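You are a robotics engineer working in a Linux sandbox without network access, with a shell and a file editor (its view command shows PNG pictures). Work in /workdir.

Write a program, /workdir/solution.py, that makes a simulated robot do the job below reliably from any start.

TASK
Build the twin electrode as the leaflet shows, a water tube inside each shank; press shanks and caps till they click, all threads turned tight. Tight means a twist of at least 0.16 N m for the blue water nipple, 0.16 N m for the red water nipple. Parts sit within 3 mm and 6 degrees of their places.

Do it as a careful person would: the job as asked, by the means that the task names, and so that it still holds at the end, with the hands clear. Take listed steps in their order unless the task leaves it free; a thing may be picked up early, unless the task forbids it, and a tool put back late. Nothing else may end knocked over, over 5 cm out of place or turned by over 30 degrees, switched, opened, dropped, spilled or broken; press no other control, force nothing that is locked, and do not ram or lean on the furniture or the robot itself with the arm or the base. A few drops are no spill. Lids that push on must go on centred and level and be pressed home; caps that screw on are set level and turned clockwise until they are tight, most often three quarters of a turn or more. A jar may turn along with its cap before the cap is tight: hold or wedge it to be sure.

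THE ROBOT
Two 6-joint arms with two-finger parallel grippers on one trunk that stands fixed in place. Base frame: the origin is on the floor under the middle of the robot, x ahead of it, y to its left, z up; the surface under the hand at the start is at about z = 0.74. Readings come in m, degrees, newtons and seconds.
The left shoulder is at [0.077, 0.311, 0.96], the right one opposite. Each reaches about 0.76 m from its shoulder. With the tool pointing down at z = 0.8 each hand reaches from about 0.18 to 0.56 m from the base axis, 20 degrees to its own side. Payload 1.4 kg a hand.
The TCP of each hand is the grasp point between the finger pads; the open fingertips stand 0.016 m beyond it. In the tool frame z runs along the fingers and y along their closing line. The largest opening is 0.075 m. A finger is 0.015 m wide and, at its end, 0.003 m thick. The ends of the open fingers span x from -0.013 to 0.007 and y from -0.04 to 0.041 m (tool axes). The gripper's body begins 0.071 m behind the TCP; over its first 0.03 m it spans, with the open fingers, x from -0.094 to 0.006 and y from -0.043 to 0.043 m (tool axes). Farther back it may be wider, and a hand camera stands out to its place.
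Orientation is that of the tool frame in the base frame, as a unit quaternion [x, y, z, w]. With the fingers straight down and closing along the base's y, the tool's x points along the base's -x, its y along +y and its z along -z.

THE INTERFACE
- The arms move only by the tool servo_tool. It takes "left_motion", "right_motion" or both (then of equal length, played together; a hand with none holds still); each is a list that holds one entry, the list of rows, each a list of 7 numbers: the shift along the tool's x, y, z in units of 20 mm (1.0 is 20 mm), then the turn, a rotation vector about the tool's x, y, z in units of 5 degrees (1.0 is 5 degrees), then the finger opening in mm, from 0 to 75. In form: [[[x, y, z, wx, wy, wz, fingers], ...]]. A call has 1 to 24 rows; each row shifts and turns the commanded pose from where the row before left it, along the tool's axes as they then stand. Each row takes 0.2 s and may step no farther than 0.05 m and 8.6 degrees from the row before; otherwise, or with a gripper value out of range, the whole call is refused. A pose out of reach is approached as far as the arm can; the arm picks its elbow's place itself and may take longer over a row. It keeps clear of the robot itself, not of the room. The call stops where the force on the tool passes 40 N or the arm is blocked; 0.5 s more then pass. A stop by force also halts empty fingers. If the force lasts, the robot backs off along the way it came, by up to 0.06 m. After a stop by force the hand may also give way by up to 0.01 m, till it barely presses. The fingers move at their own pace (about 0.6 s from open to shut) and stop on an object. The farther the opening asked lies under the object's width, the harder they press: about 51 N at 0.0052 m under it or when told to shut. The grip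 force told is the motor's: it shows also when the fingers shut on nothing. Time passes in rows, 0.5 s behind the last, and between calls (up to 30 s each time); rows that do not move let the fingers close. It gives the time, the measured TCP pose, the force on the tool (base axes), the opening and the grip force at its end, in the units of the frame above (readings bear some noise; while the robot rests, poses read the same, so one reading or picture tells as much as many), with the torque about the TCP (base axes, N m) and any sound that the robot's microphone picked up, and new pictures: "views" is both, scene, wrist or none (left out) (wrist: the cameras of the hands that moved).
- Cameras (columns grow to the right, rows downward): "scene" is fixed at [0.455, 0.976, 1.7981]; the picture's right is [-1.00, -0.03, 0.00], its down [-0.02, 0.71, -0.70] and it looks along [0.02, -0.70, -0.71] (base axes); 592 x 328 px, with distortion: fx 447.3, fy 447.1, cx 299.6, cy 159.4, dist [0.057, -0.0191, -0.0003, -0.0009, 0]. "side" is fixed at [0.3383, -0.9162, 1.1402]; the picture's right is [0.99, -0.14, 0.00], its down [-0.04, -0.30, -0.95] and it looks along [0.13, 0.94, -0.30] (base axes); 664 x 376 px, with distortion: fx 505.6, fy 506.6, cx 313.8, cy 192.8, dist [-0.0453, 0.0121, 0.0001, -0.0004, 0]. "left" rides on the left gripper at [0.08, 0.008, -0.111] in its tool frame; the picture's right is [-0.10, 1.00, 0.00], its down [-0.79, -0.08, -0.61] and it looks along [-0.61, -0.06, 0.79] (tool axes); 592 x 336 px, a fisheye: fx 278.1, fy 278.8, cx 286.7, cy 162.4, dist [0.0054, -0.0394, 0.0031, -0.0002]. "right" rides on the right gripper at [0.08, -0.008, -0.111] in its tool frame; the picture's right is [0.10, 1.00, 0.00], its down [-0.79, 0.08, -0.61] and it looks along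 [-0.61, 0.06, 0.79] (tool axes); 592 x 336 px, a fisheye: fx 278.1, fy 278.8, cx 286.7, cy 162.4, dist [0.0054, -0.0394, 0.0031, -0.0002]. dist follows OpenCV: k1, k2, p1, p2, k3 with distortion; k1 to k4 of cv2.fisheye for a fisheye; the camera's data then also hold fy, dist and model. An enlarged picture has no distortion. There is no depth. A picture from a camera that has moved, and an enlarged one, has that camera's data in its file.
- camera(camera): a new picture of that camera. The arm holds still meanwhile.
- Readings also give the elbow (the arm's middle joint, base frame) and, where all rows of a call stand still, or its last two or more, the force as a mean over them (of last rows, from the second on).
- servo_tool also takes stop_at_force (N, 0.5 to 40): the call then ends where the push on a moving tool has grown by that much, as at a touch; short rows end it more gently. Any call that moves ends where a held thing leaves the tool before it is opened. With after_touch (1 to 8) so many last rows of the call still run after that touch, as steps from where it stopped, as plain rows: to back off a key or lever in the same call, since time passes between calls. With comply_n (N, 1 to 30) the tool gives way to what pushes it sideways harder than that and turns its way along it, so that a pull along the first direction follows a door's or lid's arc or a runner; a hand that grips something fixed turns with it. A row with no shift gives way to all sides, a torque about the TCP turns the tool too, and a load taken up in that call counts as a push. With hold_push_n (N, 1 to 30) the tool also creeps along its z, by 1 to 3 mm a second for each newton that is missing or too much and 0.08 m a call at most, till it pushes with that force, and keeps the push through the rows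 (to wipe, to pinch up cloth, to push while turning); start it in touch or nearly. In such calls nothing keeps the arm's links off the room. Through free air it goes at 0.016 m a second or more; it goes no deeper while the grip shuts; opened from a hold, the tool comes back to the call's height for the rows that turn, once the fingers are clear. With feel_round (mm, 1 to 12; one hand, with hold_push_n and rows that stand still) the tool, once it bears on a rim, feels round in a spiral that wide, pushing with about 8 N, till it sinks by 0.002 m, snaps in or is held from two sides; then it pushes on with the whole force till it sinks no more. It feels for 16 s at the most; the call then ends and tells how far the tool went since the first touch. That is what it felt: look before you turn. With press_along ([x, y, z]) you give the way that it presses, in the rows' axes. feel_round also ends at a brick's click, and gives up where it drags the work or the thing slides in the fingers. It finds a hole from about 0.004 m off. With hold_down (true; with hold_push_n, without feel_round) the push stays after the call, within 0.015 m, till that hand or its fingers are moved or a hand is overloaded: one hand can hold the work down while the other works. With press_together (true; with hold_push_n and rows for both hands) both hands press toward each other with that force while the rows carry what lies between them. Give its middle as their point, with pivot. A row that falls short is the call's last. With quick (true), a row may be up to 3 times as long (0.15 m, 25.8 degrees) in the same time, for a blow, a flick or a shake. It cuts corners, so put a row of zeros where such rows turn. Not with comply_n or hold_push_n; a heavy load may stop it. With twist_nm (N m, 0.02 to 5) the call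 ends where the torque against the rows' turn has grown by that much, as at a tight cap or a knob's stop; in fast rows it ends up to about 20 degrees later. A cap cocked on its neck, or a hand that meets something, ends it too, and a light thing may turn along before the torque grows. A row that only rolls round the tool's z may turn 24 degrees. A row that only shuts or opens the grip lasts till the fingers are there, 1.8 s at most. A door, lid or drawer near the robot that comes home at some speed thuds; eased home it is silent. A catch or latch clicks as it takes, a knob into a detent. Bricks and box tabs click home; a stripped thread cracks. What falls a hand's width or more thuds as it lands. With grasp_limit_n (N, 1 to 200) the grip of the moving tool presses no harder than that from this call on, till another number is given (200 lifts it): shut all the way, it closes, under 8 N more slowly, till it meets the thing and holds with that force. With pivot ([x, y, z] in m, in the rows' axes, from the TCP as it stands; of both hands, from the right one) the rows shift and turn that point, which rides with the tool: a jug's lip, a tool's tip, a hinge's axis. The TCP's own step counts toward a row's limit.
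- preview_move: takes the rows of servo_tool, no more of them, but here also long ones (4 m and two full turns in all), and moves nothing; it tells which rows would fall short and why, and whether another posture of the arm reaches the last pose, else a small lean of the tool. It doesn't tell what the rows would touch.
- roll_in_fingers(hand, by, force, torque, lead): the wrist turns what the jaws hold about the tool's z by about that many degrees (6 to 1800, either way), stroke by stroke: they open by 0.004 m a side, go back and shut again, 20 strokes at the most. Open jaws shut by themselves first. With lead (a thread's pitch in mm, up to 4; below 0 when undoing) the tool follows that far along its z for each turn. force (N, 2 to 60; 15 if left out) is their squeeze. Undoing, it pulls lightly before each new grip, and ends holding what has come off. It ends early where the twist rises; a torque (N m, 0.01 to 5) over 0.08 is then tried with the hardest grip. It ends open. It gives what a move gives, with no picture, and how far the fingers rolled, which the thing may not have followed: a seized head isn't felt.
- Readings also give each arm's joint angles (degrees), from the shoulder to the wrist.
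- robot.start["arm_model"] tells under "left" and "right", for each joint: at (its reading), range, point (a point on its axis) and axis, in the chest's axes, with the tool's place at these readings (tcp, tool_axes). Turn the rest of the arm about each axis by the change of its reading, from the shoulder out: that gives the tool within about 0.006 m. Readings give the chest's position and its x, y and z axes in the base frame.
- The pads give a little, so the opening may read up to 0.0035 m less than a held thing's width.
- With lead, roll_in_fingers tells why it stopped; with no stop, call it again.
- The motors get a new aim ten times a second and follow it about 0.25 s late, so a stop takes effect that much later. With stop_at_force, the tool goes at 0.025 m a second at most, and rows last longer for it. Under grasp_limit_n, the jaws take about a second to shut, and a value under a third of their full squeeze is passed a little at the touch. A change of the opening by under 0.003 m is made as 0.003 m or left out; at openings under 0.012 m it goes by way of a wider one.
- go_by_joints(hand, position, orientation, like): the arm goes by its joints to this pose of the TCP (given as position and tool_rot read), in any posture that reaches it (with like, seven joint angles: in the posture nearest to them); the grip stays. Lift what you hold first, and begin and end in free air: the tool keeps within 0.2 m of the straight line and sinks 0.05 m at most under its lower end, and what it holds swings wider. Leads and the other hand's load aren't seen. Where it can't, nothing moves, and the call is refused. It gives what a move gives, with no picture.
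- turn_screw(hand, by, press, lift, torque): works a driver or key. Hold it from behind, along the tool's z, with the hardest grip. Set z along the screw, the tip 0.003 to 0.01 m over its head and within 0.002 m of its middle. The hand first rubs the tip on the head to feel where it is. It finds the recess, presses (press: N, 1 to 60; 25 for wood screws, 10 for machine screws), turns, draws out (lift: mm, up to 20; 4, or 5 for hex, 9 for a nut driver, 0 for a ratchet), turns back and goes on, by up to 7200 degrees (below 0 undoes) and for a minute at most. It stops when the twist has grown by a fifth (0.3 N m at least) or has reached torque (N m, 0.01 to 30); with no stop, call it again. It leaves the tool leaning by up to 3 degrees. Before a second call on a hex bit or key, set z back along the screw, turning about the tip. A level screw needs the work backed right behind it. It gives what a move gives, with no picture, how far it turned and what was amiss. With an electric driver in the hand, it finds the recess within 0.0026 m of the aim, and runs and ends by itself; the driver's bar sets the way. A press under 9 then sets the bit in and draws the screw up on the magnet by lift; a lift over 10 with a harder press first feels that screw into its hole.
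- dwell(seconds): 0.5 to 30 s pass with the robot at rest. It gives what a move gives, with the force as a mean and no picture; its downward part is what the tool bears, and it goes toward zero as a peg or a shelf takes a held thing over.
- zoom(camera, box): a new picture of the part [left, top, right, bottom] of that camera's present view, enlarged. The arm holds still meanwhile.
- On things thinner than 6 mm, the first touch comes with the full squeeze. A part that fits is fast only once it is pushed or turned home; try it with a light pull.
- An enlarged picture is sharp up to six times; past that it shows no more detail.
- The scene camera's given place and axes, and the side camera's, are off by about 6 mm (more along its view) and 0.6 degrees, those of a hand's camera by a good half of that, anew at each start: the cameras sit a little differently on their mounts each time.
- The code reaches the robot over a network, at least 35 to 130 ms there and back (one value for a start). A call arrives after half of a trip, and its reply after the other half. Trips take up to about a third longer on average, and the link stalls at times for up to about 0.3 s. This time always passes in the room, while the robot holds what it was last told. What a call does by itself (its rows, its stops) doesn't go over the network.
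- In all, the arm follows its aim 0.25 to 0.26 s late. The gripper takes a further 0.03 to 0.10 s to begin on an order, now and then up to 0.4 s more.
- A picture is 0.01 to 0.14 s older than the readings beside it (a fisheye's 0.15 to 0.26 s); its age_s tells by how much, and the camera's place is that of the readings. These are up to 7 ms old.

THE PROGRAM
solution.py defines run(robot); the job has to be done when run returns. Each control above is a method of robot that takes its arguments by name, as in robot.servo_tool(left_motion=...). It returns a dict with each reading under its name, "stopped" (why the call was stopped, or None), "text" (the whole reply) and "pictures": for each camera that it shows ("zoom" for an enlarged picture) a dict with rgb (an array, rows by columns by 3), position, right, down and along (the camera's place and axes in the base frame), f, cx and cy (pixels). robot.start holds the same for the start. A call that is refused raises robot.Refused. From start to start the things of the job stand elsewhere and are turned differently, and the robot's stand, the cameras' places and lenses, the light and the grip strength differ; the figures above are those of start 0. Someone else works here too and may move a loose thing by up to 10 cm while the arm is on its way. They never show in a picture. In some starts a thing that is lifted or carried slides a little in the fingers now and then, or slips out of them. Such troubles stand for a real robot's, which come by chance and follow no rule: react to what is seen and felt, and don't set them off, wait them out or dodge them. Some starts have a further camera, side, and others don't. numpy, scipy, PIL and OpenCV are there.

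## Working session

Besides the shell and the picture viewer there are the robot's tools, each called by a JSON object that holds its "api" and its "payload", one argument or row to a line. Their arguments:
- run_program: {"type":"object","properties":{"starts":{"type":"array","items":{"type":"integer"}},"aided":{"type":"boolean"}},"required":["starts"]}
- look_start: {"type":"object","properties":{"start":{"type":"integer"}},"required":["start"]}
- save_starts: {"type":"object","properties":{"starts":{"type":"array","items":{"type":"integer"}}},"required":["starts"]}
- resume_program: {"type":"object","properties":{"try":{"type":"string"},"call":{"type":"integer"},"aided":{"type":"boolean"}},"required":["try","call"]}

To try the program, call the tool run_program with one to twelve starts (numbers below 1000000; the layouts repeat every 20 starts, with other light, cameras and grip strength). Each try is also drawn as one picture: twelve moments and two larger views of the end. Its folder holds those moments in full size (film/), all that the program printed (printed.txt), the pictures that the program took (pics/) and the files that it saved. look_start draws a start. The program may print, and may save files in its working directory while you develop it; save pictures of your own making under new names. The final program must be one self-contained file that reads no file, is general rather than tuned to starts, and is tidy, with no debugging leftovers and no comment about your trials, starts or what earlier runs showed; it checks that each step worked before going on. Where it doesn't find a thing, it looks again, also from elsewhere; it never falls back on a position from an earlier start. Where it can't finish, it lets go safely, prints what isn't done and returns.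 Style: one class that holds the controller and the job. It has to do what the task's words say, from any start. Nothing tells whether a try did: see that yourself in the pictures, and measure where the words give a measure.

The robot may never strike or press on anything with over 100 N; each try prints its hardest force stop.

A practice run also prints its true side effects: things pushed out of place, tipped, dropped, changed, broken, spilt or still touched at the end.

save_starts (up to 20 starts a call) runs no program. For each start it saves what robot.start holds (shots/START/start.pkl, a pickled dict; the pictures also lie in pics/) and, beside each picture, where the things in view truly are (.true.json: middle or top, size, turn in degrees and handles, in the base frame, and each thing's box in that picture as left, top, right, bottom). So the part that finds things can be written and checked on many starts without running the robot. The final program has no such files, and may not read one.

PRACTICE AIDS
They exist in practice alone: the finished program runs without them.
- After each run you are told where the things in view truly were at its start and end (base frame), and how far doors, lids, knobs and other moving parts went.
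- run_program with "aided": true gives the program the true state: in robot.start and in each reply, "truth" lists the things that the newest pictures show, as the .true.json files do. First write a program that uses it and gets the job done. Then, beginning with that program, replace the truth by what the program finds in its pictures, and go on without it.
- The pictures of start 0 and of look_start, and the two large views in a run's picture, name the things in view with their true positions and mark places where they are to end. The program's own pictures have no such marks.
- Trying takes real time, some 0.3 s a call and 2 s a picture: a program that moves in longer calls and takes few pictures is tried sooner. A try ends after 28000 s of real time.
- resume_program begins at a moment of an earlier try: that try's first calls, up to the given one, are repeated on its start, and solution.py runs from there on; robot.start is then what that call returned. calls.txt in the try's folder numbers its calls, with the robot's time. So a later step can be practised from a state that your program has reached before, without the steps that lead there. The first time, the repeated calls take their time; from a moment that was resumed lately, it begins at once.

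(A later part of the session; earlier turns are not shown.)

```bash
cd /workdir; cat src/50_handle.py
```

```text
    # ------------------------------------------------------------------ taking and laying down

    def still_there(self, part, view):
        """Fits a loose part to a close view. If it fits badly, the hand may be higher or lower than it is read."""
        before, fits = part.pose, []
        for rise, cost in ((0.5, 0), (2.5, 0.12)):
            part.pose = before
            share = self.fit_resting(part, [view], 8, rise)[0]
            fits.append((share - cost - 0.012 * np.linalg.norm(part.moved[:3]), part.pose))
            if share > 0.7:
                break
        merit, part.pose = max(fits, key=lambda fit: fit[0])
        return merit > 0.37

    def approach(self, part, hold):
        """Brings the fingers to a loose part, after a last look at it. Returns the tool pose to which they went."""
        arm, before = hold.arm, part.pose
        arm.opening = hold.opening
        self.travel(arm, hold.tool @ pose((0, 0, -APPROACH)))
        self.grip(arm, hold.opening)
        view = self.look(arm.name, apply(part.pose, part.shape.centre), part.shape.radius + 22)
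        in_view = self.shown(view, apply(part.pose, part.shape.skin)).mean() > 0.6
        if in_view and not self.still_there(part, view):
            raise RuntimeError(f'the {part.name} is not where it was seen')
        point = (0, 0, apply(inverse(before), hold.tool[:3, 3])[2])
        tool = pose(apply(part.pose, point) - apply(before, point)) @ hold.tool
        self.close_in(arm, tool)
        return tool

    def shove(self, part, push):
        """Sets the shut fingers down beside a part and shifts it along the table."""
        arm, tool = push.arm, self.approach(part, push)
        self.forget(part)
        part.pose = push.place
        self.note_find(part, part.pose, 0.3)
        back = push.way - 8 * unit(push.way)
        for shift in (-STEP_UP, push.way - STEP_UP, back - STEP_UP, back):
            self.glide(arm, pose(shift) @ tool, 3)
        self.glide(arm, arm.pose @ pose((0, 0, -APPROACH)), 8)

    def drag(self, arm, part):
        """Slides a part that is gripped too weakly for lifting along the table, to where it is easier to grip."""
        room, tool = self.obstacles(arm, [part]), pose((0, 0, 2)) @ arm.pose

        def cost(way):
            gap = min(self.clearance(room, pose(share * way + (0, 0, 8)) @ tool, part.width + 14, part)
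                      for share in (0.3, 0.6, 1))
            return 100 * (gap < 5) + self.awkwardness(room, part, pose(way) @ part.pose) + self.strain(arm, pose(way) @ tool)

        self.glide(arm, pose(min(turned((0, 0), (0, 35), (0, 70), sides=24), key=cost)) @ tool, 3)
        self.note_find(part, part.pose, 0.3)
        self.let_go(arm, 14)

    def take(self, part, hold):
        """Grips a loose part and lifts it clear. If the grip does not serve to set it in, it is put elsewhere."""
        arm = hold.arm
        self.approach(part, hold)
        self.close_on(arm, part, 30)
        self.forget(part)
        if arm.width < 0.65 * part.width or part.length > 60 and arm.width > part.width + 9:
            return self.drag(arm, part)
        lift = 15 if part.tilts else 26
        part.state, part.tilts, part.fallen = 'held', part.tilts + part.fallen, ()
        self.glide(arm, pose((0, 0, lift)) @ arm.pose, 5)
        if not (hold.direct and self.gripping_well(arm, part)):
            self.lay_down(arm, part)

    def close_in(self, arm, tool):
        """Takes the open fingers the last of the way, along their axis."""
        self.settle_free(arm, tool @ pose((0, 0, -14)))
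        self.glide(arm, tool, 4)
        if np.linalg.norm((tool - arm.pose)[:3, 3]) > 2.5:
            self.settle(arm, tool, 2, 2)

    def close_on(self, arm, part, force):
        """Shuts the fingers on a part, which may shift as they do, and reckons how it then lies in the hand."""
        arm.opening = 0
        if self.send(arm, [arm.aim] * 2, grasp_limit_n=force):
            self.grip(arm, 0)
        if not self.gripping(arm, part):
            raise RuntimeError(f'the fingers missed the {part.name}')
        part.in_hand, arm.load = self.squared(arm.pose, part), part

    @staticmethod
    def gripping(arm, part):
        return arm.opening == 0 and arm.width > part.width * 0.45

    def gripping_well(self, arm, part):
        """Whether the fingers have shut on the place that is meant for them."""
        return self.gripping(arm, part) and -4.5 < arm.width - part.width < 2.5

    def let_go(self, arm, play=10):
        """Opens the fingers a little and draws them back."""
        part, arm.load = arm.load, None
        self.grip(arm, max(arm.width, part.width if part else 0) + play)
        self.glide(arm, arm.pose @ pose((0, 0, -APPROACH)), 8)

    def lay_down(self, arm, part):
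        """Puts the held part on the table, at a place from which it can well be taken again."""
        tool = self.better_place(arm, part, part.in_hand, {})
        if tool is None:
            raise RuntimeError(f'there is no place to lay down the {part.name}')
        self.travel(arm, pose((0, 0, 20)) @ tool)
        self.settle(arm, pose((0, 0, 6)) @ tool, 1.5, 2)
        self.glide(arm, pose((0, 0, -2)) @ tool, 2)
        part.state, part.moves = 'loose', part.moves + 1
        self.note_find(part, part.pose, 0.3)
        self.let_go(arm, 14)

    # ------------------------------------------------------------------ setting in

    def plumb(self, part, height=None):
        """A part's pose set upright over its hole, at a height or at its present one, and with its present turn."""
        place = self.upright(part, part.pose[2, 3] if height is None else height)[:3, 3]
        return pose(place, (0, 0, bearing(part.pose[:3, 0])))

    def base_of(self, part):
        """The mounted part that a part goes onto, or None if it goes into the holder."""
        kind = {'dust cap': 'nipple', 'shank': 'tube', 'sleeve': 'shank', 'cap': 'shank'}.get(part.kind)
        return next((other for other in self.parts if other.kind == kind and other.hole == part.hole), None)

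    def watch(self, arm, watcher):
        """Posts the other hand where it sees an arm's work. Returns the cameras that are to watch."""
        other, cameras = self.other(arm), [arm.name]
        if watcher.tool is not None:
            other.opening = 75.0
            self.travel(other, watcher.tool)
            self.grip(other, 75)
            cameras.append(other.name)
        return cameras + [name for name in self.cameras if name not in HANDS and watcher.cost > 10]

    def fixtures(self, part):
        """The things that stand fast while a part is worked on."""
        return [self.holder] + [other for other in self.parts
                                if other.state == 'home' and other.kind != 'tube' and other is not part]

    def views_of(self, part, cameras, steer=True):
        """Pictures of a part over its hole. The holder in them shows where the cameras and their hands truly are.

        With steer, the hands go by that from now on.
        """
        above, spot = max(0, part.pose[2, 3] - HOLDER_TOP), part.pose[:3, 3]
        middle = apply(part.pose, (0, 0, part.length / 4)) - (0, 0, 0.3 * above)
        views = [self.look(name, middle, 62 + 0.25 * above) for name in cameras]
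        for view in views:
            if self.best_fit([self.loosen(view, 2.5, 0.7)], [view], self.fixtures(part), 7)[0] > 0.5 and view.camera in HANDS:
                shift = apply(view.pose @ inverse(view.guess), spot) - spot
                self.arms[view.camera].bias += shift * steer
                for hand in [each.hands[HANDS.index(view.camera)] for each in views]:
                    hand.pose = pose(shift) @ hand.pose
        self.read(self.reply)
        return views

    def measure(self, part, views, reach, play=1.5):
        """Fits a part, what it goes onto and the holder to views from several sides. Returns how well the part fits.

        play is how far the part may be to the side of where it is thought to be.
        """
        views, base = [Record(**vars(view)) for view in views], self.base_of(part)
        tubes = [base] if base and base.kind == 'tube' else []
        loose = [self.loosen(part, (play, play, 2), (2.5 * play, 2.5 * play, part.spin)), *views]
        loose += [self.loosen(tube, 0.5, (1, 1, 0.01)) for tube in tubes]
        telling = [len(self.edges(view, part)[0]) >= 8 for view in views]
        shares = self.best_fit(loose, views, [part, *tubes, *self.fixtures(part)], reach)
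        return np.sort(shares[telling])[-2:].mean() if any(telling) else 0.0

    def search_fingers(self, arm, part, views):
        """Looks for a part at all places to which it may have slid or turned between the fingers."""
        options = []
        for x, z, turn in itertools.product(range(-12, 13, 6), range(-12, 13, 6), range(-30, 31, 15)):
            part.pose = arm.pose @ about((0, 0, part.depth), (x, 0, z), (0, turn, 0)) @ part.in_hand
            shares = self.refine([self.loosen(part, 2.5, (6, 6, part.spin))], views, [part], (14, 8, 4, 2))[:, 0]
            options.append(((shares - 0.3) @ [len(self.edges(view, part)[0]) ** 0.5 for view in views], part.pose))
        part.pose = max(options, key=lambda option: option[0])[1]

    def search_lean(self, arm, part, views):
        """Tries how far a stubby part may have swung between the fingers. Only a view from their side shows that."""
        start, centre, across = part.pose, apply(part.pose, part.shape.centre), arm.pose[:3, 1]
        weights = 0.3 + np.abs([unit(view.pose[:3, 3] - centre) @ across for view in views])
        best, found = 0.8, start
        for lean in range(-32, 33, 8) if weights.max() > 0.8 else ():
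            part.pose = about(centre, turn=across * lean) @ start
            shares = self.refine([self.loosen(part, 2, (4, 4, part.spin))], views, [part], (10, 6, 4, 3, 2, 1.5))[:, 0]
            merit = np.average(shares, weights=weights) - np.linalg.norm(turn_of(part.pose @ inverse(start))) / 300
            best, found = (merit, part.pose) if merit > best else (best, found)
        part.pose = about(centre, turn=np.cross(across, found[:3, 2]) * (found[:3, 2] @ across) / RAD) @ found

    def measure_held(self, arm, part, cameras, reach):
        """Learns how a part truly lies in the hand."""
        if not self.gripping(arm, part):
            raise RuntimeError(f'the {part.name} slipped out')
        views = self.views_of(part, cameras)
        fits = [(self.measure(part, views, reach), part.pose)]
        if fits[0][0] < 0.62:
            self.search_fingers(arm, part, views)
            fits.append((self.measure(part, views, 2) - 0.05, part.pose))
        share, part.pose = max(fits, key=lambda fit: fit[0])
        if share > 0.48:
            if 'cap' in part.kind:
                self.search_lean(arm, part, views)
            part.in_hand = inverse(arm.pose) @ part.pose
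        part.pose = arm.pose @ part.in_hand
        if share <= 0.48:
            raise RuntimeError(f'the {part.name} is not made out in the hand')

    def standing_height(self, part, cameras, height):
        """How far a part, expected at a height, stands above its seat; infinity if it is not seen in its place."""
        part.pose = self.plumb(part, height)
        share = self.measure(part, self.views_of(part, cameras, False), 6, 0.3 if len(cameras) == 1 else 1.0)
        if share > 0.48 and part.seat - 2.5 < part.pose[2, 3] < part.rest + 5:
            return part.pose[2, 3] - part.seat
        part.pose = self.plumb(part, height)
        return math.inf

    def off_centre(self, part, gate):
        """How far a part's axis misses, at a height, the middle of what it has to pass there."""
        base = self.base_of(part)
        middle = apply(base.pose, (0, 0, base.length)) if gate > HOLDER_TOP else self.upright(part, gate)[:3, 3]
        foot, axis = part.pose[:3, 3], part.pose[:3, 2]
        return (foot + axis * (gate - foot[2]) / axis[2] - middle) * (1, 1, 0)

    def bring_over(self, arm, part):
        """Holds a part over its place and measures it there. Returns its turn and the cameras that watch."""
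        for _ in range(3):
            setting = self.setting(arm, part, part.in_hand, True)
            if setting.cost == math.inf:
                break
            hover = self.upright(part, self.hover(part)) @ pose(turn=(0, 0, setting.turn)) @ inverse(part.in_hand)
            self.travel(arm, hover)
            self.settle(arm, hover, 2, 3)
            cameras, planned = self.watch(arm, setting.watcher), part.in_hand
            self.measure_held(arm, part, cameras, 8)
            slid = inverse(planned) @ part.in_hand
            if np.linalg.norm(apply(slid, (0, 0, part.hold)) - (0, 0, part.hold)) < 6 and slid[2, 2] > math.cos(6 * RAD):
                return setting.turn, cameras
        raise RuntimeError(f'the {part.name} can not be set in as it is held')

    def set_in(self, arm, part):
        """Lowers the held part into its place, watched by both hands' cameras. Returns the cameras that watch."""
        def tool_for(height, gate):
            offset = part.pose[:3, 3] - self.off_centre(part, gate) - part.pose[:3, 2] * (part.pose[2, 3] - gate)
            return pose((*offset[:2], height), turn_of(self.holder.pose) + (0, 0, turn)) @ inverse(part.in_hand)

        def aim_at(gate):
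            for _ in range(3):
                self.settle(arm, tool_for(gate + 3.5, gate), 0.7, 4)
                expected = part.pose[:3, 3]
                self.measure_held(arm, part, cameras, 2)
                if expected[2] > gate + 8.5:
                    raise RuntimeError(f'something holds up the {part.name}')
                if np.linalg.norm(part.pose[:3, 3] - expected) < 0.8:
                    return

        def enters(gate):
            inside = gate - min(2, 0.4 * (gate - part.rest))
            for attempt in range(5):
                if attempt and np.linalg.norm(self.off_centre(part, gate)) > 1:
                    self.glide(arm, tool_for(gate + 3.5, gate))
                self.settle(arm, tool_for(max(gate - 4.5 - attempt / 2, part.rest - 1.5), gate), tries=1, blocked=True)
                if part.pose[2, 3] < inside - 0.2:
                    break
            self.measure_held(arm, part, cameras, 3)
            return part.pose[2, 3] < inside and np.linalg.norm(self.off_centre(part, gate)) < 3

        turn, cameras = self.bring_over(arm, part)
        for gate in part.gates:
            for _ in range(5):
                aim_at(gate)
                if enters(gate):
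                    break
            else:
                raise RuntimeError(f'the {part.name} does not go in')
        self.settle(arm, tool_for(part.release - 1.5, part.gates[-1]), tries=2, blocked=True)
        return cameras

    def come_to(self, arm, part, tool, opening):
        """Brings the open fingers round a part that stands in its place, after a look at the holder."""
        arm.opening = opening
        self.travel(arm, tool @ pose((0, 0, -APPROACH)))
        self.grip(arm, opening)
        self.views_of(part, [arm.name])
        self.close_in(arm, tool)

    def best_regrip(self, part):
        """The hold of a part that stands in its place with the fingers as upright as the reach allows."""
        place = self.plumb(part)
        holds = [hold for arm in self.arms.values() for hold in self.square_holds(arm, part, place)]
        for hold in holds:
            leans = [hold.tool @ pose(turn=(0, lean, 0)) for lean in (-5, 5)]
            hold.cost += ((hold.tilt - 10) / 12) ** 2 + self.strain(hold.arm, pose((0, 0, -30)) @ hold.tool, *leans) / 2
        return self.best_hold(part, place, holds)

    def regrip(self, part):
        """Takes a part that stands in its place, to press it. Returns the arm and the cameras that watch."""
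        place, hold = self.plumb(part), self.best_regrip(part)
        if hold.total == math.inf:
            raise RuntimeError(f'the {part.name} can not be gripped in its place')
        arm = hold.arm
        self.come_to(arm, part, hold.tool, hold.opening)
        self.settle(arm, hold.tool, 0.7, 3)
        self.grip(arm, 0, grasp_limit_n=30)
        if not self.gripping_well(arm, part):
            raise RuntimeError(f'the fingers missed the {part.name}')
        part.in_hand, arm.load = inverse(arm.pose) @ place, part
        return arm, self.watch(arm, self.watching(arm, part, [arm.pose @ pose((0, 0, -APPROACH))], [(arm.pose, place)]))

    def press(self, arm, part, force):
        """Sets the held part upright, pushes it straight down with a force and eases off."""
        tool = self.plumb(part) @ inverse(part.in_hand)
        self.settle(arm, tool, 0.8, 2, blocked=True)
        self.send(arm, [self.aim_for(arm, tool, push) for push in np.linspace(0, force, 16)])
        self.relax(arm)

    def seated(self, part):
        """Whether a part, as it was last measured, is on its seat and nothing has been heard to come loose."""
        return abs(part.pose[2, 3] - part.seat) < {None: 1.4, 'snap': 2.3, 'pop': 0}[self.sound]

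    def press_home(self, arm, part, cameras):
        """Presses the held part, harder each time, till it has clicked and sits on its seat."""
        self.grip(arm, 0, grasp_limit_n=200)
        self.measure_held(arm, part, cameras, 3)
        for force in (21, 26, 30):
            if part.pose[2, 3] > part.seat + 3:
                self.sound = None
            self.press(arm, part, force)
            self.measure_held(arm, part, cameras, 5)
            if self.seated(part) and (self.sound or force > 21):
                return
            if np.linalg.norm(self.off_centre(part, part.pose[2, 3] + 4)) > 4:
                break
        raise RuntimeError(f'the {part.name} does not go home')

    def stroke_for(self, part):
        """The arm and the longest run of tool poses with which a nipple can be turned clockwise."""
        best, headings = Record(merit=0), np.arange(180, -180, -7.5)
        for arm, tilt in itertools.product(self.arms.values(), (10, 18, 26, 34, 42, 50)):
            turns = euler('ZY', headings + self.outward(arm, part.pose[:3, 3]), [180 - tilt])
            height = HOLDER_TOP + 3 + 6 * math.cos(tilt * RAD) + 8.2 * math.sin(tilt * RAD)
            tools = pose(self.upright(part, height)[:3, 3]) @ turns @ pose((PAD, 0, -part.depth))
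            room = self.obstacles(arm, [part])
            slacks = np.minimum(self.slack(arm, tools), self.slack(arm, tools @ pose((0, 0, -APPROACH))) + 3)
            free = [slack > 6 and self.clearance(room, pose((0, 0, 2)) @ tool, part.width + 10) > 4
                    for slack, tool in zip(slacks, tools)]
            for usable, run in itertools.groupby(range(len(free)), free.__getitem__):
                run = list(run)[:22]
                if usable and len(run) * (70 - tilt) > best.merit:
                    best = Record(merit=len(run) * (70 - tilt), arm=arm, tools=tools[run])
        if not best.merit:
            raise RuntimeError(f'there is no room to turn the {part.name}')
        return best.arm, best.tools

    def stroke(self, arm, part, tools, force, push, pauses):
        """Turns a nipple through some tool poses and comes back open. Returns the most twist at a pause, in N m."""
        arm.trim = arm.trim / 2
        self.settle(arm, tools[0], 1.5, 2)
        self.grip(arm, 0, grasp_limit_n=force)
        if not self.gripping_well(arm, part):
            raise RuntimeError(f'the fingers missed the {part.name}')
        back, twists = [self.aim_for(arm, tool) for tool in tools[::-1]], []
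        for run in np.array_split([self.aim_for(arm, tool, push) for tool in tools[1:-1]] + back[:1], pauses):
            stop = self.send(arm, [*run, run[-1]])
            twists.append(arm.moment[2])
            if stop:
                break
        self.relax(arm)
        self.grip(arm, part.width + 10)
        reached = np.argmax([np.trace(inverse(aim) @ arm.aim) for aim in back])
        self.move(arm, self.between(arm.aim, back[reached], 10) + back[reached + 1:])
        return max(twists)

    def screw(self, part):
        """Turns a nipple down with a light grip, then on with a hard one until it twice withstands a firm twist."""
        arm, tools = self.stroke_for(part)
        self.rest(self.other(arm))
        self.come_to(arm, part, tools[0], part.width + 10)
        heights, twists = [], []
        while not heights or heights[-1] > (1.5 if twist > 0.14 else 0.3):
            if len(heights) * len(tools) > 450 or heights[-3:] == [math.inf] * 3:
                raise RuntimeError(f'the {part.name} does not go down')
            twist = self.stroke(arm, part, tools, 20, 3, 1)
            heights.append(self.standing_height(part, [arm.name], part.pose[2, 3]))
        while sum(twist > (0.27 if len(twists) < 8 else 0.2) for twist in twists[-3:]) < 2:
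            if len(twists) > 14:
                raise RuntimeError(f'the {part.name} does not get tight')
            twists.append(self.stroke(arm, part, tools[:7], 30 + 4 * len(twists), 0, len(tools[1:7])))
        self.let_go(arm)
        return [arm.name]
```

```bash
cd /workdir; cat src/60_job.py src/90_run.py
```

```text
    # ------------------------------------------------------------------ the job

    def survey(self):
        """Learns where the arms, the cameras and all things truly are."""
        for arm in self.arms.values():
            self.rest(arm)
        self.find_holder()
        sighted = {name: self.sight_holder(name, 10) for name in self.cameras if name not in HANDS}
        for arm in self.arms.values():
            self.calibrate_arm(arm)
        if not sighted['scene']:
            self.sight_holder('scene', 40)
        self.find_leaflet(self.look('scene', self.holder.pose[:3, 3], 1000))
        if self.leaflet.pose is None:
            self.find_leaflet(self.near_view(apply(self.holder.pose, [(120, 0, 0)]), 260))
            for arm in self.arms.values():
                self.rest(arm)
        self.mark_unseen()
        for x, y in itertools.product((-160, 110), (-390, -130, 130, 390)):
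            self.learn(self.look('scene', apply(self.holder.pose, (x, y, 0)), 150))
        self.seek(self.blocks + self.parts, 18)

    def stands(self, part):
        """Looks, from up to three sides, whether a part stands in its place."""
        height, views = np.clip(part.pose[2, 3], part.seat, part.rest), []
        part.pose = self.plumb(part, height)
        points = apply(part.pose, ring(part.width / 2 + 5, part.hold, sides=8))
        for height in (height, part.rest, part.seat):
            arm = self.watch_by_hand(points, 60, views, part, (50, 62, 74))
            camera = arm.name if arm else 'scene'
            views.append(Record(pose=self.camera_pose(camera)))
            if self.standing_height(part, [camera], height) < math.inf:
                return True
        return False

    def advance(self, part):
        """Takes the next step with a part, which is loose, held, set in its place or home."""
        if part.state == 'loose':
            self.pick(part)
        elif part.state == 'held':
            self.place(next(arm for arm in self.arms.values() if arm.load is part), part)
        elif part.kind == 'nipple':
            self.confirm(part, self.screw(part))
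        elif self.seated(part) and (part.rest == part.seat or self.sound == 'snap'):
            part.state, part.pose = 'home', self.plumb(part, part.seat)
        else:
            arm, cameras = self.regrip(part)
            self.fasten(arm, part, cameras)

    def pick(self, part):
        """Takes a loose part, or pushes it if it can not be gripped where it lies."""
        self.locate(part)
        hold = self.plan(part)
        if hold.total < math.inf:
            self.take(part, hold)
        else:
            self.shove(part, self.best_push(part))

    def place(self, arm, part):
        """Sets in the held part. A cap that is held steeply enough is pressed home at once."""
        cameras = self.set_in(arm, part)
        part.state = 'set'
        if -arm.pose[2, 2] > {'dust cap': 0.5, 'cap': 0.8}.get(part.kind, 1):
            return self.fasten(arm, part, cameras)
        self.let_go(arm)
        if part.rest == part.seat:
            self.confirm(part, cameras)
        elif self.standing_height(part, cameras, part.rest) == math.inf:
            raise RuntimeError(f'the {part.name} does not stand in its place')

    def fasten(self, arm, part, cameras):
        self.press_home(arm, part, cameras)
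        self.let_go(arm)
        self.confirm(part, cameras)

    def confirm(self, part, cameras):
        """Makes sure that a part, now let go, sits on its seat and that nothing has come loose."""
        if self.standing_height(part, cameras, part.seat) == math.inf or not self.seated(part):
            raise RuntimeError(f'the {part.name} is not on its seat')
        part.state, part.pose = 'home', part.pose if part.kind == 'tube' else self.plumb(part, part.seat)

    def recover(self, part, again):
        """Frees the hands after a mishap and finds out what became of a part; again tells that it is not the first."""
        for arm in [arm for arm in self.arms.values() if arm.opening == 0]:
            self.relax(arm)
            if part.state == 'held' and arm.load and self.gripping(arm, part):
                if np.linalg.norm(self.off_centre(part, part.gates[0])) < 15:
                    self.glide(arm, pose((0, 0, max(0, self.hover(part) - part.pose[2, 3]))) @ arm.pose, 5)
                return self.lay_down(arm, part) if again else None
            self.let_go(arm)
        if part.state != 'loose':
            lost_at, part.state = part.pose[:3, 3], 'set'
            if not self.stands(part):
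                part.state, part.pose = 'loose', None
                self.mark_unseen(lost_at * (1, 1, 0))
                self.seek([part], 20)

    def mount(self, part):
        """Brings a part home, and starts over from where things stand if something goes wrong."""
        mishaps, clear, self.sound = [], True, None
        for _ in range(24):
            try:
                if not clear:
                    self.recover(part, mishaps[-2:] == ['held', 'held'])
                clear = True
                self.advance(part)
            except (RuntimeError, self.robot.Refused) as mishap:
                print(f'Trying again: {mishap}')
                mishaps.append(part.state)
                clear = False
            if part.state == 'home':
                return
            if len(mishaps) > 7:
                break
        raise RuntimeError(f'the {part.name} could not be mounted')

    def withdraw(self):
        """Lays down what a hand still holds and takes both hands clear."""
        for arm in self.arms.values():
            for step in ('lay down', 'open', 'rest'):
                try:
                    if step == 'lay down' and arm.load and arm.load.state == 'held' and self.gripping(arm, arm.load):
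                        self.recover(arm.load, True)
                    elif step == 'open' and arm.opening == 0:
                        self.let_go(arm)
                    elif step == 'rest':
                        self.rest(arm)
                except (RuntimeError, self.robot.Refused) as mishap:
                    print(f'While withdrawing: {mishap}')

    def build(self):
        try:
            self.survey()
            for part in self.parts:
                self.mount(part)
        except (RuntimeError, self.robot.Refused) as mishap:
            print(f'Stopped: {mishap}')
        self.withdraw()
        missing = [part.name for part in self.parts if part.state != 'home']
        print('Not done: ' + ', '.join(missing) if missing else 'The twin electrode is built.')

def run(robot):
    TwinElectrode(robot).build()
```

```bash
cd /workdir; cat src/05_shapes.py src/20_see.py
```

```text
class TwinElectrode:
    """The controller of both arms and the job that they do."""

    # ------------------------------------------------------------------ what is known beforehand

    def __init__(self, robot):
        self.robot = robot
        self.cameras = {name: Record(name=name, lens=picture, mount=self.given_pose(picture), error=np.zeros(6),
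                                     tcps=[])
                        for name, picture in robot.start['pictures'].items()}
        self.arms = {name: Record(name=name, offsets=np.zeros(6), trim=np.zeros(6), bias=np.zeros(3), opening=75.0,
                                  load=None, stopped=False) for name in HANDS}
        self.sound = None
        self.read(robot.start)
        for arm in self.arms.values():
            arm.aim = arm.reading
            camera = self.cameras[arm.name]
            camera.mount = inverse(arm.reading) @ camera.mount
        self.hand_shapes = {}
        self.holder = Record(name='holder', shape=self.holder_shape(), pose=None)
        trunk = [('dark', box((0, 162), (-425, 425), (45, 125))), ('dark', box((0, 112), (-355, 355), (125, 400)))]
        self.trunk = Record(name='trunk', shape=solid(trunk, spacing=10), pose=pose())
        sheet = np.array([(x + back, y, z) for x, z in ((0, 0), (151, 260)) for y in (-212, 212) for back in (0, 3)], float)
        stand = np.array([(x, y, z) for x, z in ((5, 0), (125, 205), (198, 0)) for y in (-203, 203)], float)
        self.leaflet = Record(name='leaflet', shape=solid([('paper', sheet), ('paper', stand)], spacing=5), pose=None)
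        self.leaflet.shape.sharp = self.leaflet.shape.piece == 0
        block = solid([('black', box((-25, 25), (-75, 75), (0, 21), 4))], spacing=3)
        self.blocks = [Record(name='block', kind='block', model='block', shape=block, colour='black', area=7500,
                              width=30, length=60, spin=5, tilts=(0,), pose=None, state='loose', support=0.0) for _ in range(2)]
        self.parts = self.part_list()
        self.sightings, self.finds = [], []
        self.ground, self.unseen = np.zeros((0, 3)), np.zeros(0)

    @staticmethod
    def holder_shape():
        up, front = (0, 0, 1), (-1, 0, 0)
        marks = [(ring(6.3 if abs(y) > 50 else 9.0, HOLDER_TOP, y), up) for y in HOLES.values()]
        marks += [(ring(radius, HOLDER_TOP, HOLES['blue']), up) for radius in (14.2, 18.0)]
        marks += [(np.array([(-30, y - 18, 30.7), (-30, y + 18, 30.7), (-30, y + 18, 44.7), (-30, y - 18, 44.7)]),
                   front) for y in HOLES.values()]
        pieces = [('orange', box((-30, 30), (-115, 115), (12, HOLDER_TOP), 4)),
                  ('steel', box((-45, 45), (-139, 139), (0, 12)))]
        pieces += [('steel', turned((12, 6.2), (17, 6.2), sides=12) + (x, y, 0)) for x in (-34, 34) for y in (-128, 128)]
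        shape = solid(pieces, marks, spacing=3)
        shape.sharp = shape.piece < 2
        return shape

    @staticmethod
    def part_list():
        """The twelve loose parts in the leaflet's order.

        tilts: the ways it is laid out on the table; fallen: the further ways it may land if it slips from the fingers.
        width and hold: diameter and height of the place to grip. depth: how far the TCP stays before that place.
        gates, release, rest and seat: the heights of its lower end where it has to pass into or over something, where
        it is let go, where it comes to rest by itself, and at home. spin: how far its turn about its axis is fitted.
        """
        def add(name, kind, pieces, bores=(), spin=0.01, weight=0.0, fallen=(), **facts):
            length = max(corners[:, 2].max() for _, corners in pieces)
            facts.setdefault('release', facts['rest'])
            shape = solid(pieces, [(ring(radius, length * end), (0, 0, 2 * end - 1)) for end, radius in bores])
            parts.append(Record(name=name, kind=kind, hole=name.split()[0], shape=shape, length=length, spin=spin,
                                model=kind if kind in ('sleeve', 'cap') else name, colour=pieces[len(pieces) // 2][0],
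                                area=length * facts['width'], weight=weight, fallen=fallen, pose=None, state='loose',
                                support=0.0, moves=0, **facts))

        parts, sizes = [], (('long', 98), ('short', 74))
        for colour in ('blue', 'red'):
            add(f'{colour} water nipple', 'nipple',
                [('brass', turned((0, 4.9), (2.2, 5.6), (10, 5.6))), (colour, turned((10, 12.6), (24, 12.6))),
                 ('brass', turned((24, 5.2), (38.3, 5.2), (40, 4.1)))],
                tilts=(90, 117, 55), width=26, hold=19, depth=10, gates=(52,), rest=48, seat=42)
        for colour in ('blue', 'red'):
            add(f'{colour} dust cap', 'dust cap', [(colour, turned((0, 9), (19, 9), (20, 8)))], [(0, 5.2)],
                tilts=(0,), fallen=(90, 180), width=18, hold=14, depth=8, gates=(82,), rest=78, seat=66)
        for size, length in sizes:
            add(f'{size} water tube', 'tube', [('brass', turned((0, 4), (length - 4, 4)))],
                tilts=(), fallen=(90,), width=8, hold=length - 20, depth=4, gates=(36,), rest=20, seat=20)
        for size, length in sizes:
            nut = apply(pose(turn=(0, 0, 30)), turned((14, 14.4), (26, 14.4), sides=6))
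            add(f'{size} shank', 'shank',
                [('copper', turned((0, 7.3), (1, 8.2), (14, 8.8))), ('copper', nut),
                 ('copper', turned((26, 10), (length - 12, 10), (length - 10, 8))),
                 ('copper', turned((length - 10, 5.4), (length, 5.4)))], spin=6, weight=length / 50,
                tilts=(93,), width=20, hold=46, depth=6, gates=(length + 16, 52), rest=39.5, seat=38)
        for size, length in sizes:
            add(f'{size} shank\'s sleeve', 'sleeve', [('white', turned((0, 14), (24, 14)))], [(0, 10.4), (1, 10.4)],
                tilts=(0,), fallen=(90,), width=28, hold=16, depth=8, gates=(length + 28,), release=length + 17,
                rest=64, seat=64)
        for size, length in sizes:
            add(f'{size} shank\'s welding cap', 'cap',
                [('bronze', turned((0, 8), (13.5, 8), (16, 7.1), (18, 5.6), (20, 3)))], [(0, 6.5), (1, 3.1)],
                tilts=(90,), fallen=(0,), width=16, hold=10, depth=10, gates=(length + 38,), rest=length + 36,
                seat=length + 28)
        return parts

    def hand_shape(self, opening):
        """The gripper with its camera, in the tool frame."""
        opening = round(opening)
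        if opening not in self.hand_shapes:
            # Cuts across a finger: z, then its span in x, then its span in y beyond half the opening.
            cuts = ((16, (-6, 5.7), (0, 2.8)), (-12, (-28.2, 6.6), (0, 7)), (-33, (-46, 6.6), (1.6, 15.7)),
                    (-56, (-92, 6.6), (2, 25)), (-66, (-92, 6.6), (2, 25)))
            pieces = [np.array([(x, side * (opening / 2 + y), z) for z, xs, ys in pair for x in xs for y in ys])
                      for pair in zip(cuts, cuts[1:]) for side in (-1, 1)]
            pieces += [box((-100, 9), (-49, 49), (-90, -58)), turned((-200, 36), (-88, 36), sides=8) + (-44, 0, 0),
                       box((-15, 66), (-14, 14), (-132, -112)), box((74, 99), (-20, 20), (-134, -108))]
            shape = solid([('dark', corners) for corners in pieces], spacing=3)
            shape.sharp = (shape.points[:, 2] > -32) & (np.abs(shape.points[:, 2] + 12) > 0.1)
            shape.spare = np.clip(shape.skin[:, 2], 0, 6)
            self.hand_shapes[opening] = shape
        return self.hand_shapes[opening]

    # ------------------------------------------------------------------ pictures

    @staticmethod
    def given_pose(picture):
        left, _, right = np.linalg.svd(np.array([picture['right'], picture['down'], picture['along']], float).T)
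        given = pose(np.multiply(picture['position'], 1000) - TABLE)
        given[:3, :3] = left @ right
        return given

    def camera_pose(self, name, tool=None):
        """Where a camera truly is; for a hand's camera, with the tool at this pose or as it stands."""
        camera = self.cameras[name]
        if tool is None:
            tool = self.arms[name].pose if name in HANDS else pose()
        return tool @ camera.mount @ pose(camera.error[:3], camera.error[3:])

    def through_lens(self, name, points):
        """The pixels of a camera's plain picture for points in its frame."""
        lens = self.cameras[name].lens
        matrix = np.array([[lens['f'], 0, lens['cx']], [0, lens.get('fy', lens['f']), lens['cy']], [0, 0, 1.0]])
        project = cv2.fisheye.projectPoints if lens.get('model') == 'fisheye' else cv2.projectPoints
        terms = np.array(lens.get('dist', np.zeros(4)), float)
        return project(np.array(points, float).reshape(-1, 1, 3), np.zeros(3), np.zeros(3), matrix, terms)[0][:, 0]

    def look(self, name, target, radius):
        """An enlarged picture of the ball with this radius round a target."""
        point = apply(inverse(self.camera_pose(name)), target)
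        point[2] = max(point[2], 0.3 * np.linalg.norm(point))
        lens = self.cameras[name].lens
        size = np.array(lens['rgb'].shape[1::-1])
        half = max(lens['f'] * radius / np.linalg.norm(point), 50 if name in HANDS else size[1] / 12)
        half = min(half, size[1] / 2) * (np.ones(2) if name in HANDS else size / size[1])
        middle = np.clip(self.through_lens(name, point)[0], half, size - half)
        reply = self.robot.zoom(camera=name, box=[int(edge) for edge in (*(middle - half), *(middle + half))])
        return self.view_of(name, self.listen(reply)['pictures']['zoom'])

    def view_of(self, name, picture):
        """A picture with its camera's best known pose and with the hands as they stand in it."""
        angles = None
        if name in HANDS:
            angles = self.angles_for(self.arms[name], self.given_pose(picture) @ inverse(self.cameras[name].mount))
        tools = {hand: pose(arm.bias) @ self.tool_at(arm, angles + arm.offsets) if hand == name else arm.pose
                 for hand, arm in self.arms.items()}
        lab = cv2.cvtColor(picture['rgb'].astype(np.float32) / 255, cv2.COLOR_RGB2Lab) * np.float32([0.8, 1, 1])
        return Record(camera=name, rgb=picture['rgb'], lab=cv2.GaussianBlur(lab, (0, 0), 0.8), f=picture['f'],
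                      centre=np.array([picture['cx'], picture['cy']]), angles=angles,
                      pose=self.camera_pose(name, tools.get(name)),
                      hands=[Record(shape=self.hand_shape(self.arms[hand].width), pose=tools[hand]) for hand in HANDS],
                      balls=np.vstack([self.arm_balls(arm, arm.angles)[:6] for arm in self.arms.values()]))

    @staticmethod
    def pixels(view, points):
        """Where points of the world lie in a view."""
        seen = apply(inverse(view.pose), points)
        return seen[..., :2] / np.maximum(seen[..., 2:], 1.0) * view.f + view.centre

    @staticmethod
    def on_level(view, pixels, height):
        """The points at a height that some pixels of a view show."""
        flat = (np.asarray(pixels, float) - view.centre) / view.f
        rays = np.concatenate([flat, np.ones_like(flat[..., :1])], axis=-1) @ view.pose[:3, :3].T
        return view.pose[:3, 3] + rays * (height - view.pose[2, 3]) / np.minimum(rays[..., 2:], -1e-3)

    @staticmethod
    def behind(eye, points, thing, margin):
        """Which points a thing, grown by a margin, hides from an eye."""
        back, shape = inverse(thing.pose), thing.shape
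        eye, points = apply(back, eye), apply(back, points)
        near = np.linalg.norm(np.cross(unit(points - eye), shape.centre - eye), axis=1) < shape.radius + margin + 1
        hidden = np.zeros(len(points), bool)
        if near.any():
            height = points[near] @ shape.planes[:, :3].T + shape.planes[:, 3] - margin
            rise = (eye - points[near]) @ shape.planes[:, :3].T
            crossing = -height / np.where(np.abs(rise) < 1e-9, 1e-9, rise)
            enters = np.maximum.reduceat(np.where(rise < 0, crossing, 0), shape.starts, axis=1)
            leaves = np.minimum.reduceat(np.where(rise < 0, 1, crossing), shape.starts, axis=1)
            hidden[near] = ((np.maximum(enters, 0) < leaves) & (leaves < 1)).any(axis=1)
        return hidden

    def in_sight(self, eye, points, hands, balls, things):
        """Which points an eye sees past the hands, the arms and some things."""
        rays = points - eye
        along = np.clip((balls[:, :3] - eye) @ rays.T / (rays ** 2).sum(1), 0, 1)
        seen = (np.linalg.norm(eye + along[..., None] * rays - balls[:, None, :3], axis=2) > balls[:, 3:]).all(axis=0)
        for hand in hands:
            seen &= ~self.behind(eye, points, hand, 0.8)
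        for thing in things:
            seen &= ~self.behind(eye, points, thing, -0.3)
        return seen

    def edges(self, view, thing):
        """The points of a thing's edges that a view shows, with their pixels and the normals there.

        Inner edges of a face that is seen edge-on are left out, since they would be taken for the outline.
        """
        shape, eye = thing.shape, view.pose[:3, 3]
        facing = (shape.normals * unit(apply(inverse(thing.pose), eye) - shape.points)[:, None]).sum(2)
        index = np.flatnonzero(shape.sharp & ((facing.prod(axis=1) < 0) | shape.crease & (facing.min(axis=1) > 0.25)))
        points = apply(thing.pose, shape.points[index])
        pixels = self.pixels(view, points)
        keep = ((pixels > 3) & (pixels < np.array(view.lab.shape[1::-1]) - 4)).all(axis=1)
        if keep.any():
            hands, others = ([item for item in items if item is not thing] for items in (view.hands, self.things()))
            keep[keep] = self.in_sight(eye, points[keep], hands, view.balls, [thing] + others)
        index, points, pixels = index[keep], points[keep], pixels[keep]
        along = unit(self.pixels(view, points + 0.1 * shape.tangents[index] @ thing.pose[:3, :3].T) - pixels)
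        return shape.points[index], pixels, along[:, ::-1] * (-1, 1)

    @staticmethod
    def search(view, pixels, normals, reach, turns, scales=(1,)):
        """Shifts and turns an outline to where the picture has most edges of the same directions."""
        step = 4 if reach > 30 else 2
        small = cv2.resize(view.lab, None, fx=1 / step, fy=1 / step, interpolation=cv2.INTER_AREA)
        dx, dy = (cv2.Sobel(small, cv2.CV_32F, *order) / 8 for order in ((1, 0), (0, 1)))
        xx, yy, xy = (dx * dx).sum(2), (dy * dy).sum(2), (dx * dy).sum(2)
        strength, direction = 1 - 3 / (np.sqrt(xx + yy) + 3), 0.5 * np.arctan2(2 * xy, xx - yy)
        span = int(reach / step)
        maps = [np.pad(cv2.GaussianBlur(strength * np.cos(direction - k * np.pi / 12) ** 8, (0, 0), 1.0), 2 * span + 1,
                       constant_values=0.1) for k in range(12)]
        middle, best, found = pixels.mean(0), -1, pixels
        for turn, scale in itertools.product(turns, scales):
            moved = (pixels - middle) @ pose(turn=(0, 0, turn))[:2, :2].T * scale + middle
            bins = np.round((np.arctan2(normals[:, 1], normals[:, 0]) + turn * RAD) * 12 / np.pi).astype(int) % 12
            cells = np.clip(np.round((moved + 0.5) / step - 0.5), -span, np.add(small.shape[1::-1], span - 1))
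            score = sum(maps[k][y:y + 2 * span + 1, x:x + 2 * span + 1]
                        for k, (x, y) in zip(bins, cells.astype(int) + span + 1))
            if score.max() > best:
                best = score.max()
                found = moved + step * (np.array(np.unravel_index(score.argmax(), score.shape))[::-1] - span)
        return found

    @staticmethod
    def match(view, pixels, normals, reach):
        """For each pixel the best edge within reach along its normal, and how clear that edge is (0 to 1)."""
        step = 0.5 if reach < 8 else 1.0
        offsets = np.arange(-reach - 1, reach + 1.01, step)
        line = pixels[:, None] + offsets[:, None] * normals[:, None]
        profile = sum(cv2.remap(view.lab, (line + side * normals[:, None, ::-1] * (1, -1)).astype(np.float32), None,
                                cv2.INTER_LINEAR, borderMode=cv2.BORDER_REPLICATE) for side in (-1.5, 0, 1.5)) / 3
        slope = np.linalg.norm(profile[:, 2:] - profile[:, :-2], axis=2) / (2 * step)
        before, peak, after, offsets = slope[:, :-2], slope[:, 1:-1], slope[:, 2:], offsets[2:-2]
        merit = ((peak >= before) & (peak > after)) * peak / (peak + 3) * np.exp(-0.5 * (offsets / reach) ** 2)
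        at = np.arange(len(pixels)), merit.argmax(1)
        curve = np.minimum(before[at] - 2 * peak[at] + after[at], -1e-6)
        shift = offsets[at[1]] + step * np.clip(0.5 * (before[at] - after[at]) / curve, -1, 1)
        return pixels + shift[:, None] * normals, (merit[at] > 0) * np.clip((peak[at] - 0.6) / 2.5, 0, 1)

    def adjust(self, loose, links):
        """Moves views and things, each held back by its spread, so that points come to lie on their pixel lines."""
        column = {id(item): slice(6 * k, 6 * k + 6) for k, item in enumerate(loose)}
        spread = np.concatenate([item.spread for item in loose])
        for _ in range(4):
            matrix, pull = np.diag(spread ** -2.0), np.concatenate([item.moved for item in loose]) / spread ** 2
            for view, thing, points, normals, targets, weights, scale in links:
                relative = inverse(view.pose) @ thing.pose
                seen = apply(relative, points)
                flat = seen[:, :2] / seen[:, 2:]
                miss = ((flat * view.f + view.centre - targets) * normals).sum(1)
                slope = view.f / seen[:, 2:] * np.c_[normals, -(normals * flat).sum(1)]
                rows = np.zeros((len(points), len(spread)))
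                if id(view) in column:
                    rows[:, column[id(view)]] = -np.c_[slope, np.cross(seen, slope) * RAD]
                if id(thing) in column:
                    local = slope @ relative[:3, :3]
                    rows[:, column[id(thing)]] = np.c_[local, np.cross(points - thing.shape.centre, local) * RAD]
                trust = weights / (scale * (1 + (miss / scale) ** 2)) ** 2
                matrix += rows.T @ (rows * trust[:, None])
                pull += rows.T @ (trust * miss)
            change = np.linalg.solve(matrix, pull)
            for item in loose:
                item.moved = item.moved - change[column[id(item)]]
                pivot = item.shape.centre if hasattr(item, 'shape') else np.zeros(3)
                item.pose = item.guess @ about(pivot, item.moved[:3], item.moved[3:])

    @staticmethod
    def loosen(item, shift, turn):
        """Lets a view or a thing move from its present pose, by about so much along and about its own axes."""
        item.guess, item.moved = item.pose, np.zeros(6)
        item.spread = np.r_[np.ones(3) * shift, np.ones(3) * turn]
        return item

    def snap(self, loose, views, thing, reach, turns, scales=(1,)):
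        """Brings a thing's outline roughly onto its picture in each view; reach is in mm."""
        links = []
        for view in views:
            points, pixels, normals = self.edges(view, thing)
            if len(points) >= 8:
                every = slice(None, None, 1 + len(points) // 200)
                points, pixels, normals = points[every], pixels[every], normals[every]
                span = reach * view.f / np.linalg.norm(apply(thing.pose, points.mean(0)) - view.pose[:3, 3])
                found = self.search(view, pixels, normals, min(span, 140), turns, scales)
                links += [(view, thing, points, np.tile(axis, (len(points), 1)), found, 8, 40) for axis in np.eye(2)]
        self.adjust(loose, links)

    def refine(self, loose, views, things, reaches=(10, 6, 4, 3, 2)):
        """Fits the things' edges to the pictures. Returns, by view and thing, the share of edge points that fit."""
        shares = np.zeros((len(views), len(things)))
        for reach in reaches:
            links = []
            for at in np.ndindex(shares.shape):
                view, thing = views[at[0]], things[at[1]]
                points, pixels, normals = self.edges(view, thing)
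                if len(points):
                    slop = 0.3 * view.f / np.linalg.norm(apply(thing.pose, points.mean(0)) - view.pose[:3, 3])
                    targets, weights = self.match(view, pixels, normals, reach + slop)
                    links.append((view, thing, points, normals, targets, weights, (reach + slop) / 2 + 0.3))
                    fits = np.abs(((targets - pixels) * normals).sum(1)) < 0.8 + slop
                    shares[at] = weights[fits].sum() / max(len(points), 12)
            self.adjust(loose, links)
        return shares

    def best_fit(self, loose, views, things, reach):
        """Fits things from where they are and after rough searches for the first. Returns the best fit's shares."""
        start, options = [(item.moved, item.pose) for item in loose], []
        for wide in (0, 1, 2.5):
            for item, state in zip(loose, start):
                item.moved, item.pose = state
            if wide:
                self.snap(loose[:1], views, things[0], reach * wide, np.arange(-2, 3) * 4 * wide)
            shares = self.refine(loose, views, things, (14, 10, 6, 4, 3, 2))[:, 0]
            merit = shares.mean() - 0.015 * np.linalg.norm(loose[0].moved[:3])
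            options.append((merit, shares, [(item.moved, item.pose) for item in loose]))
            if merit > 0.85 - 0.2 * wide:
                break
        _, shares, states = max(options, key=lambda option: option[0])
        for item, state in zip(loose, states):
            item.moved, item.pose = state
        return shares
```

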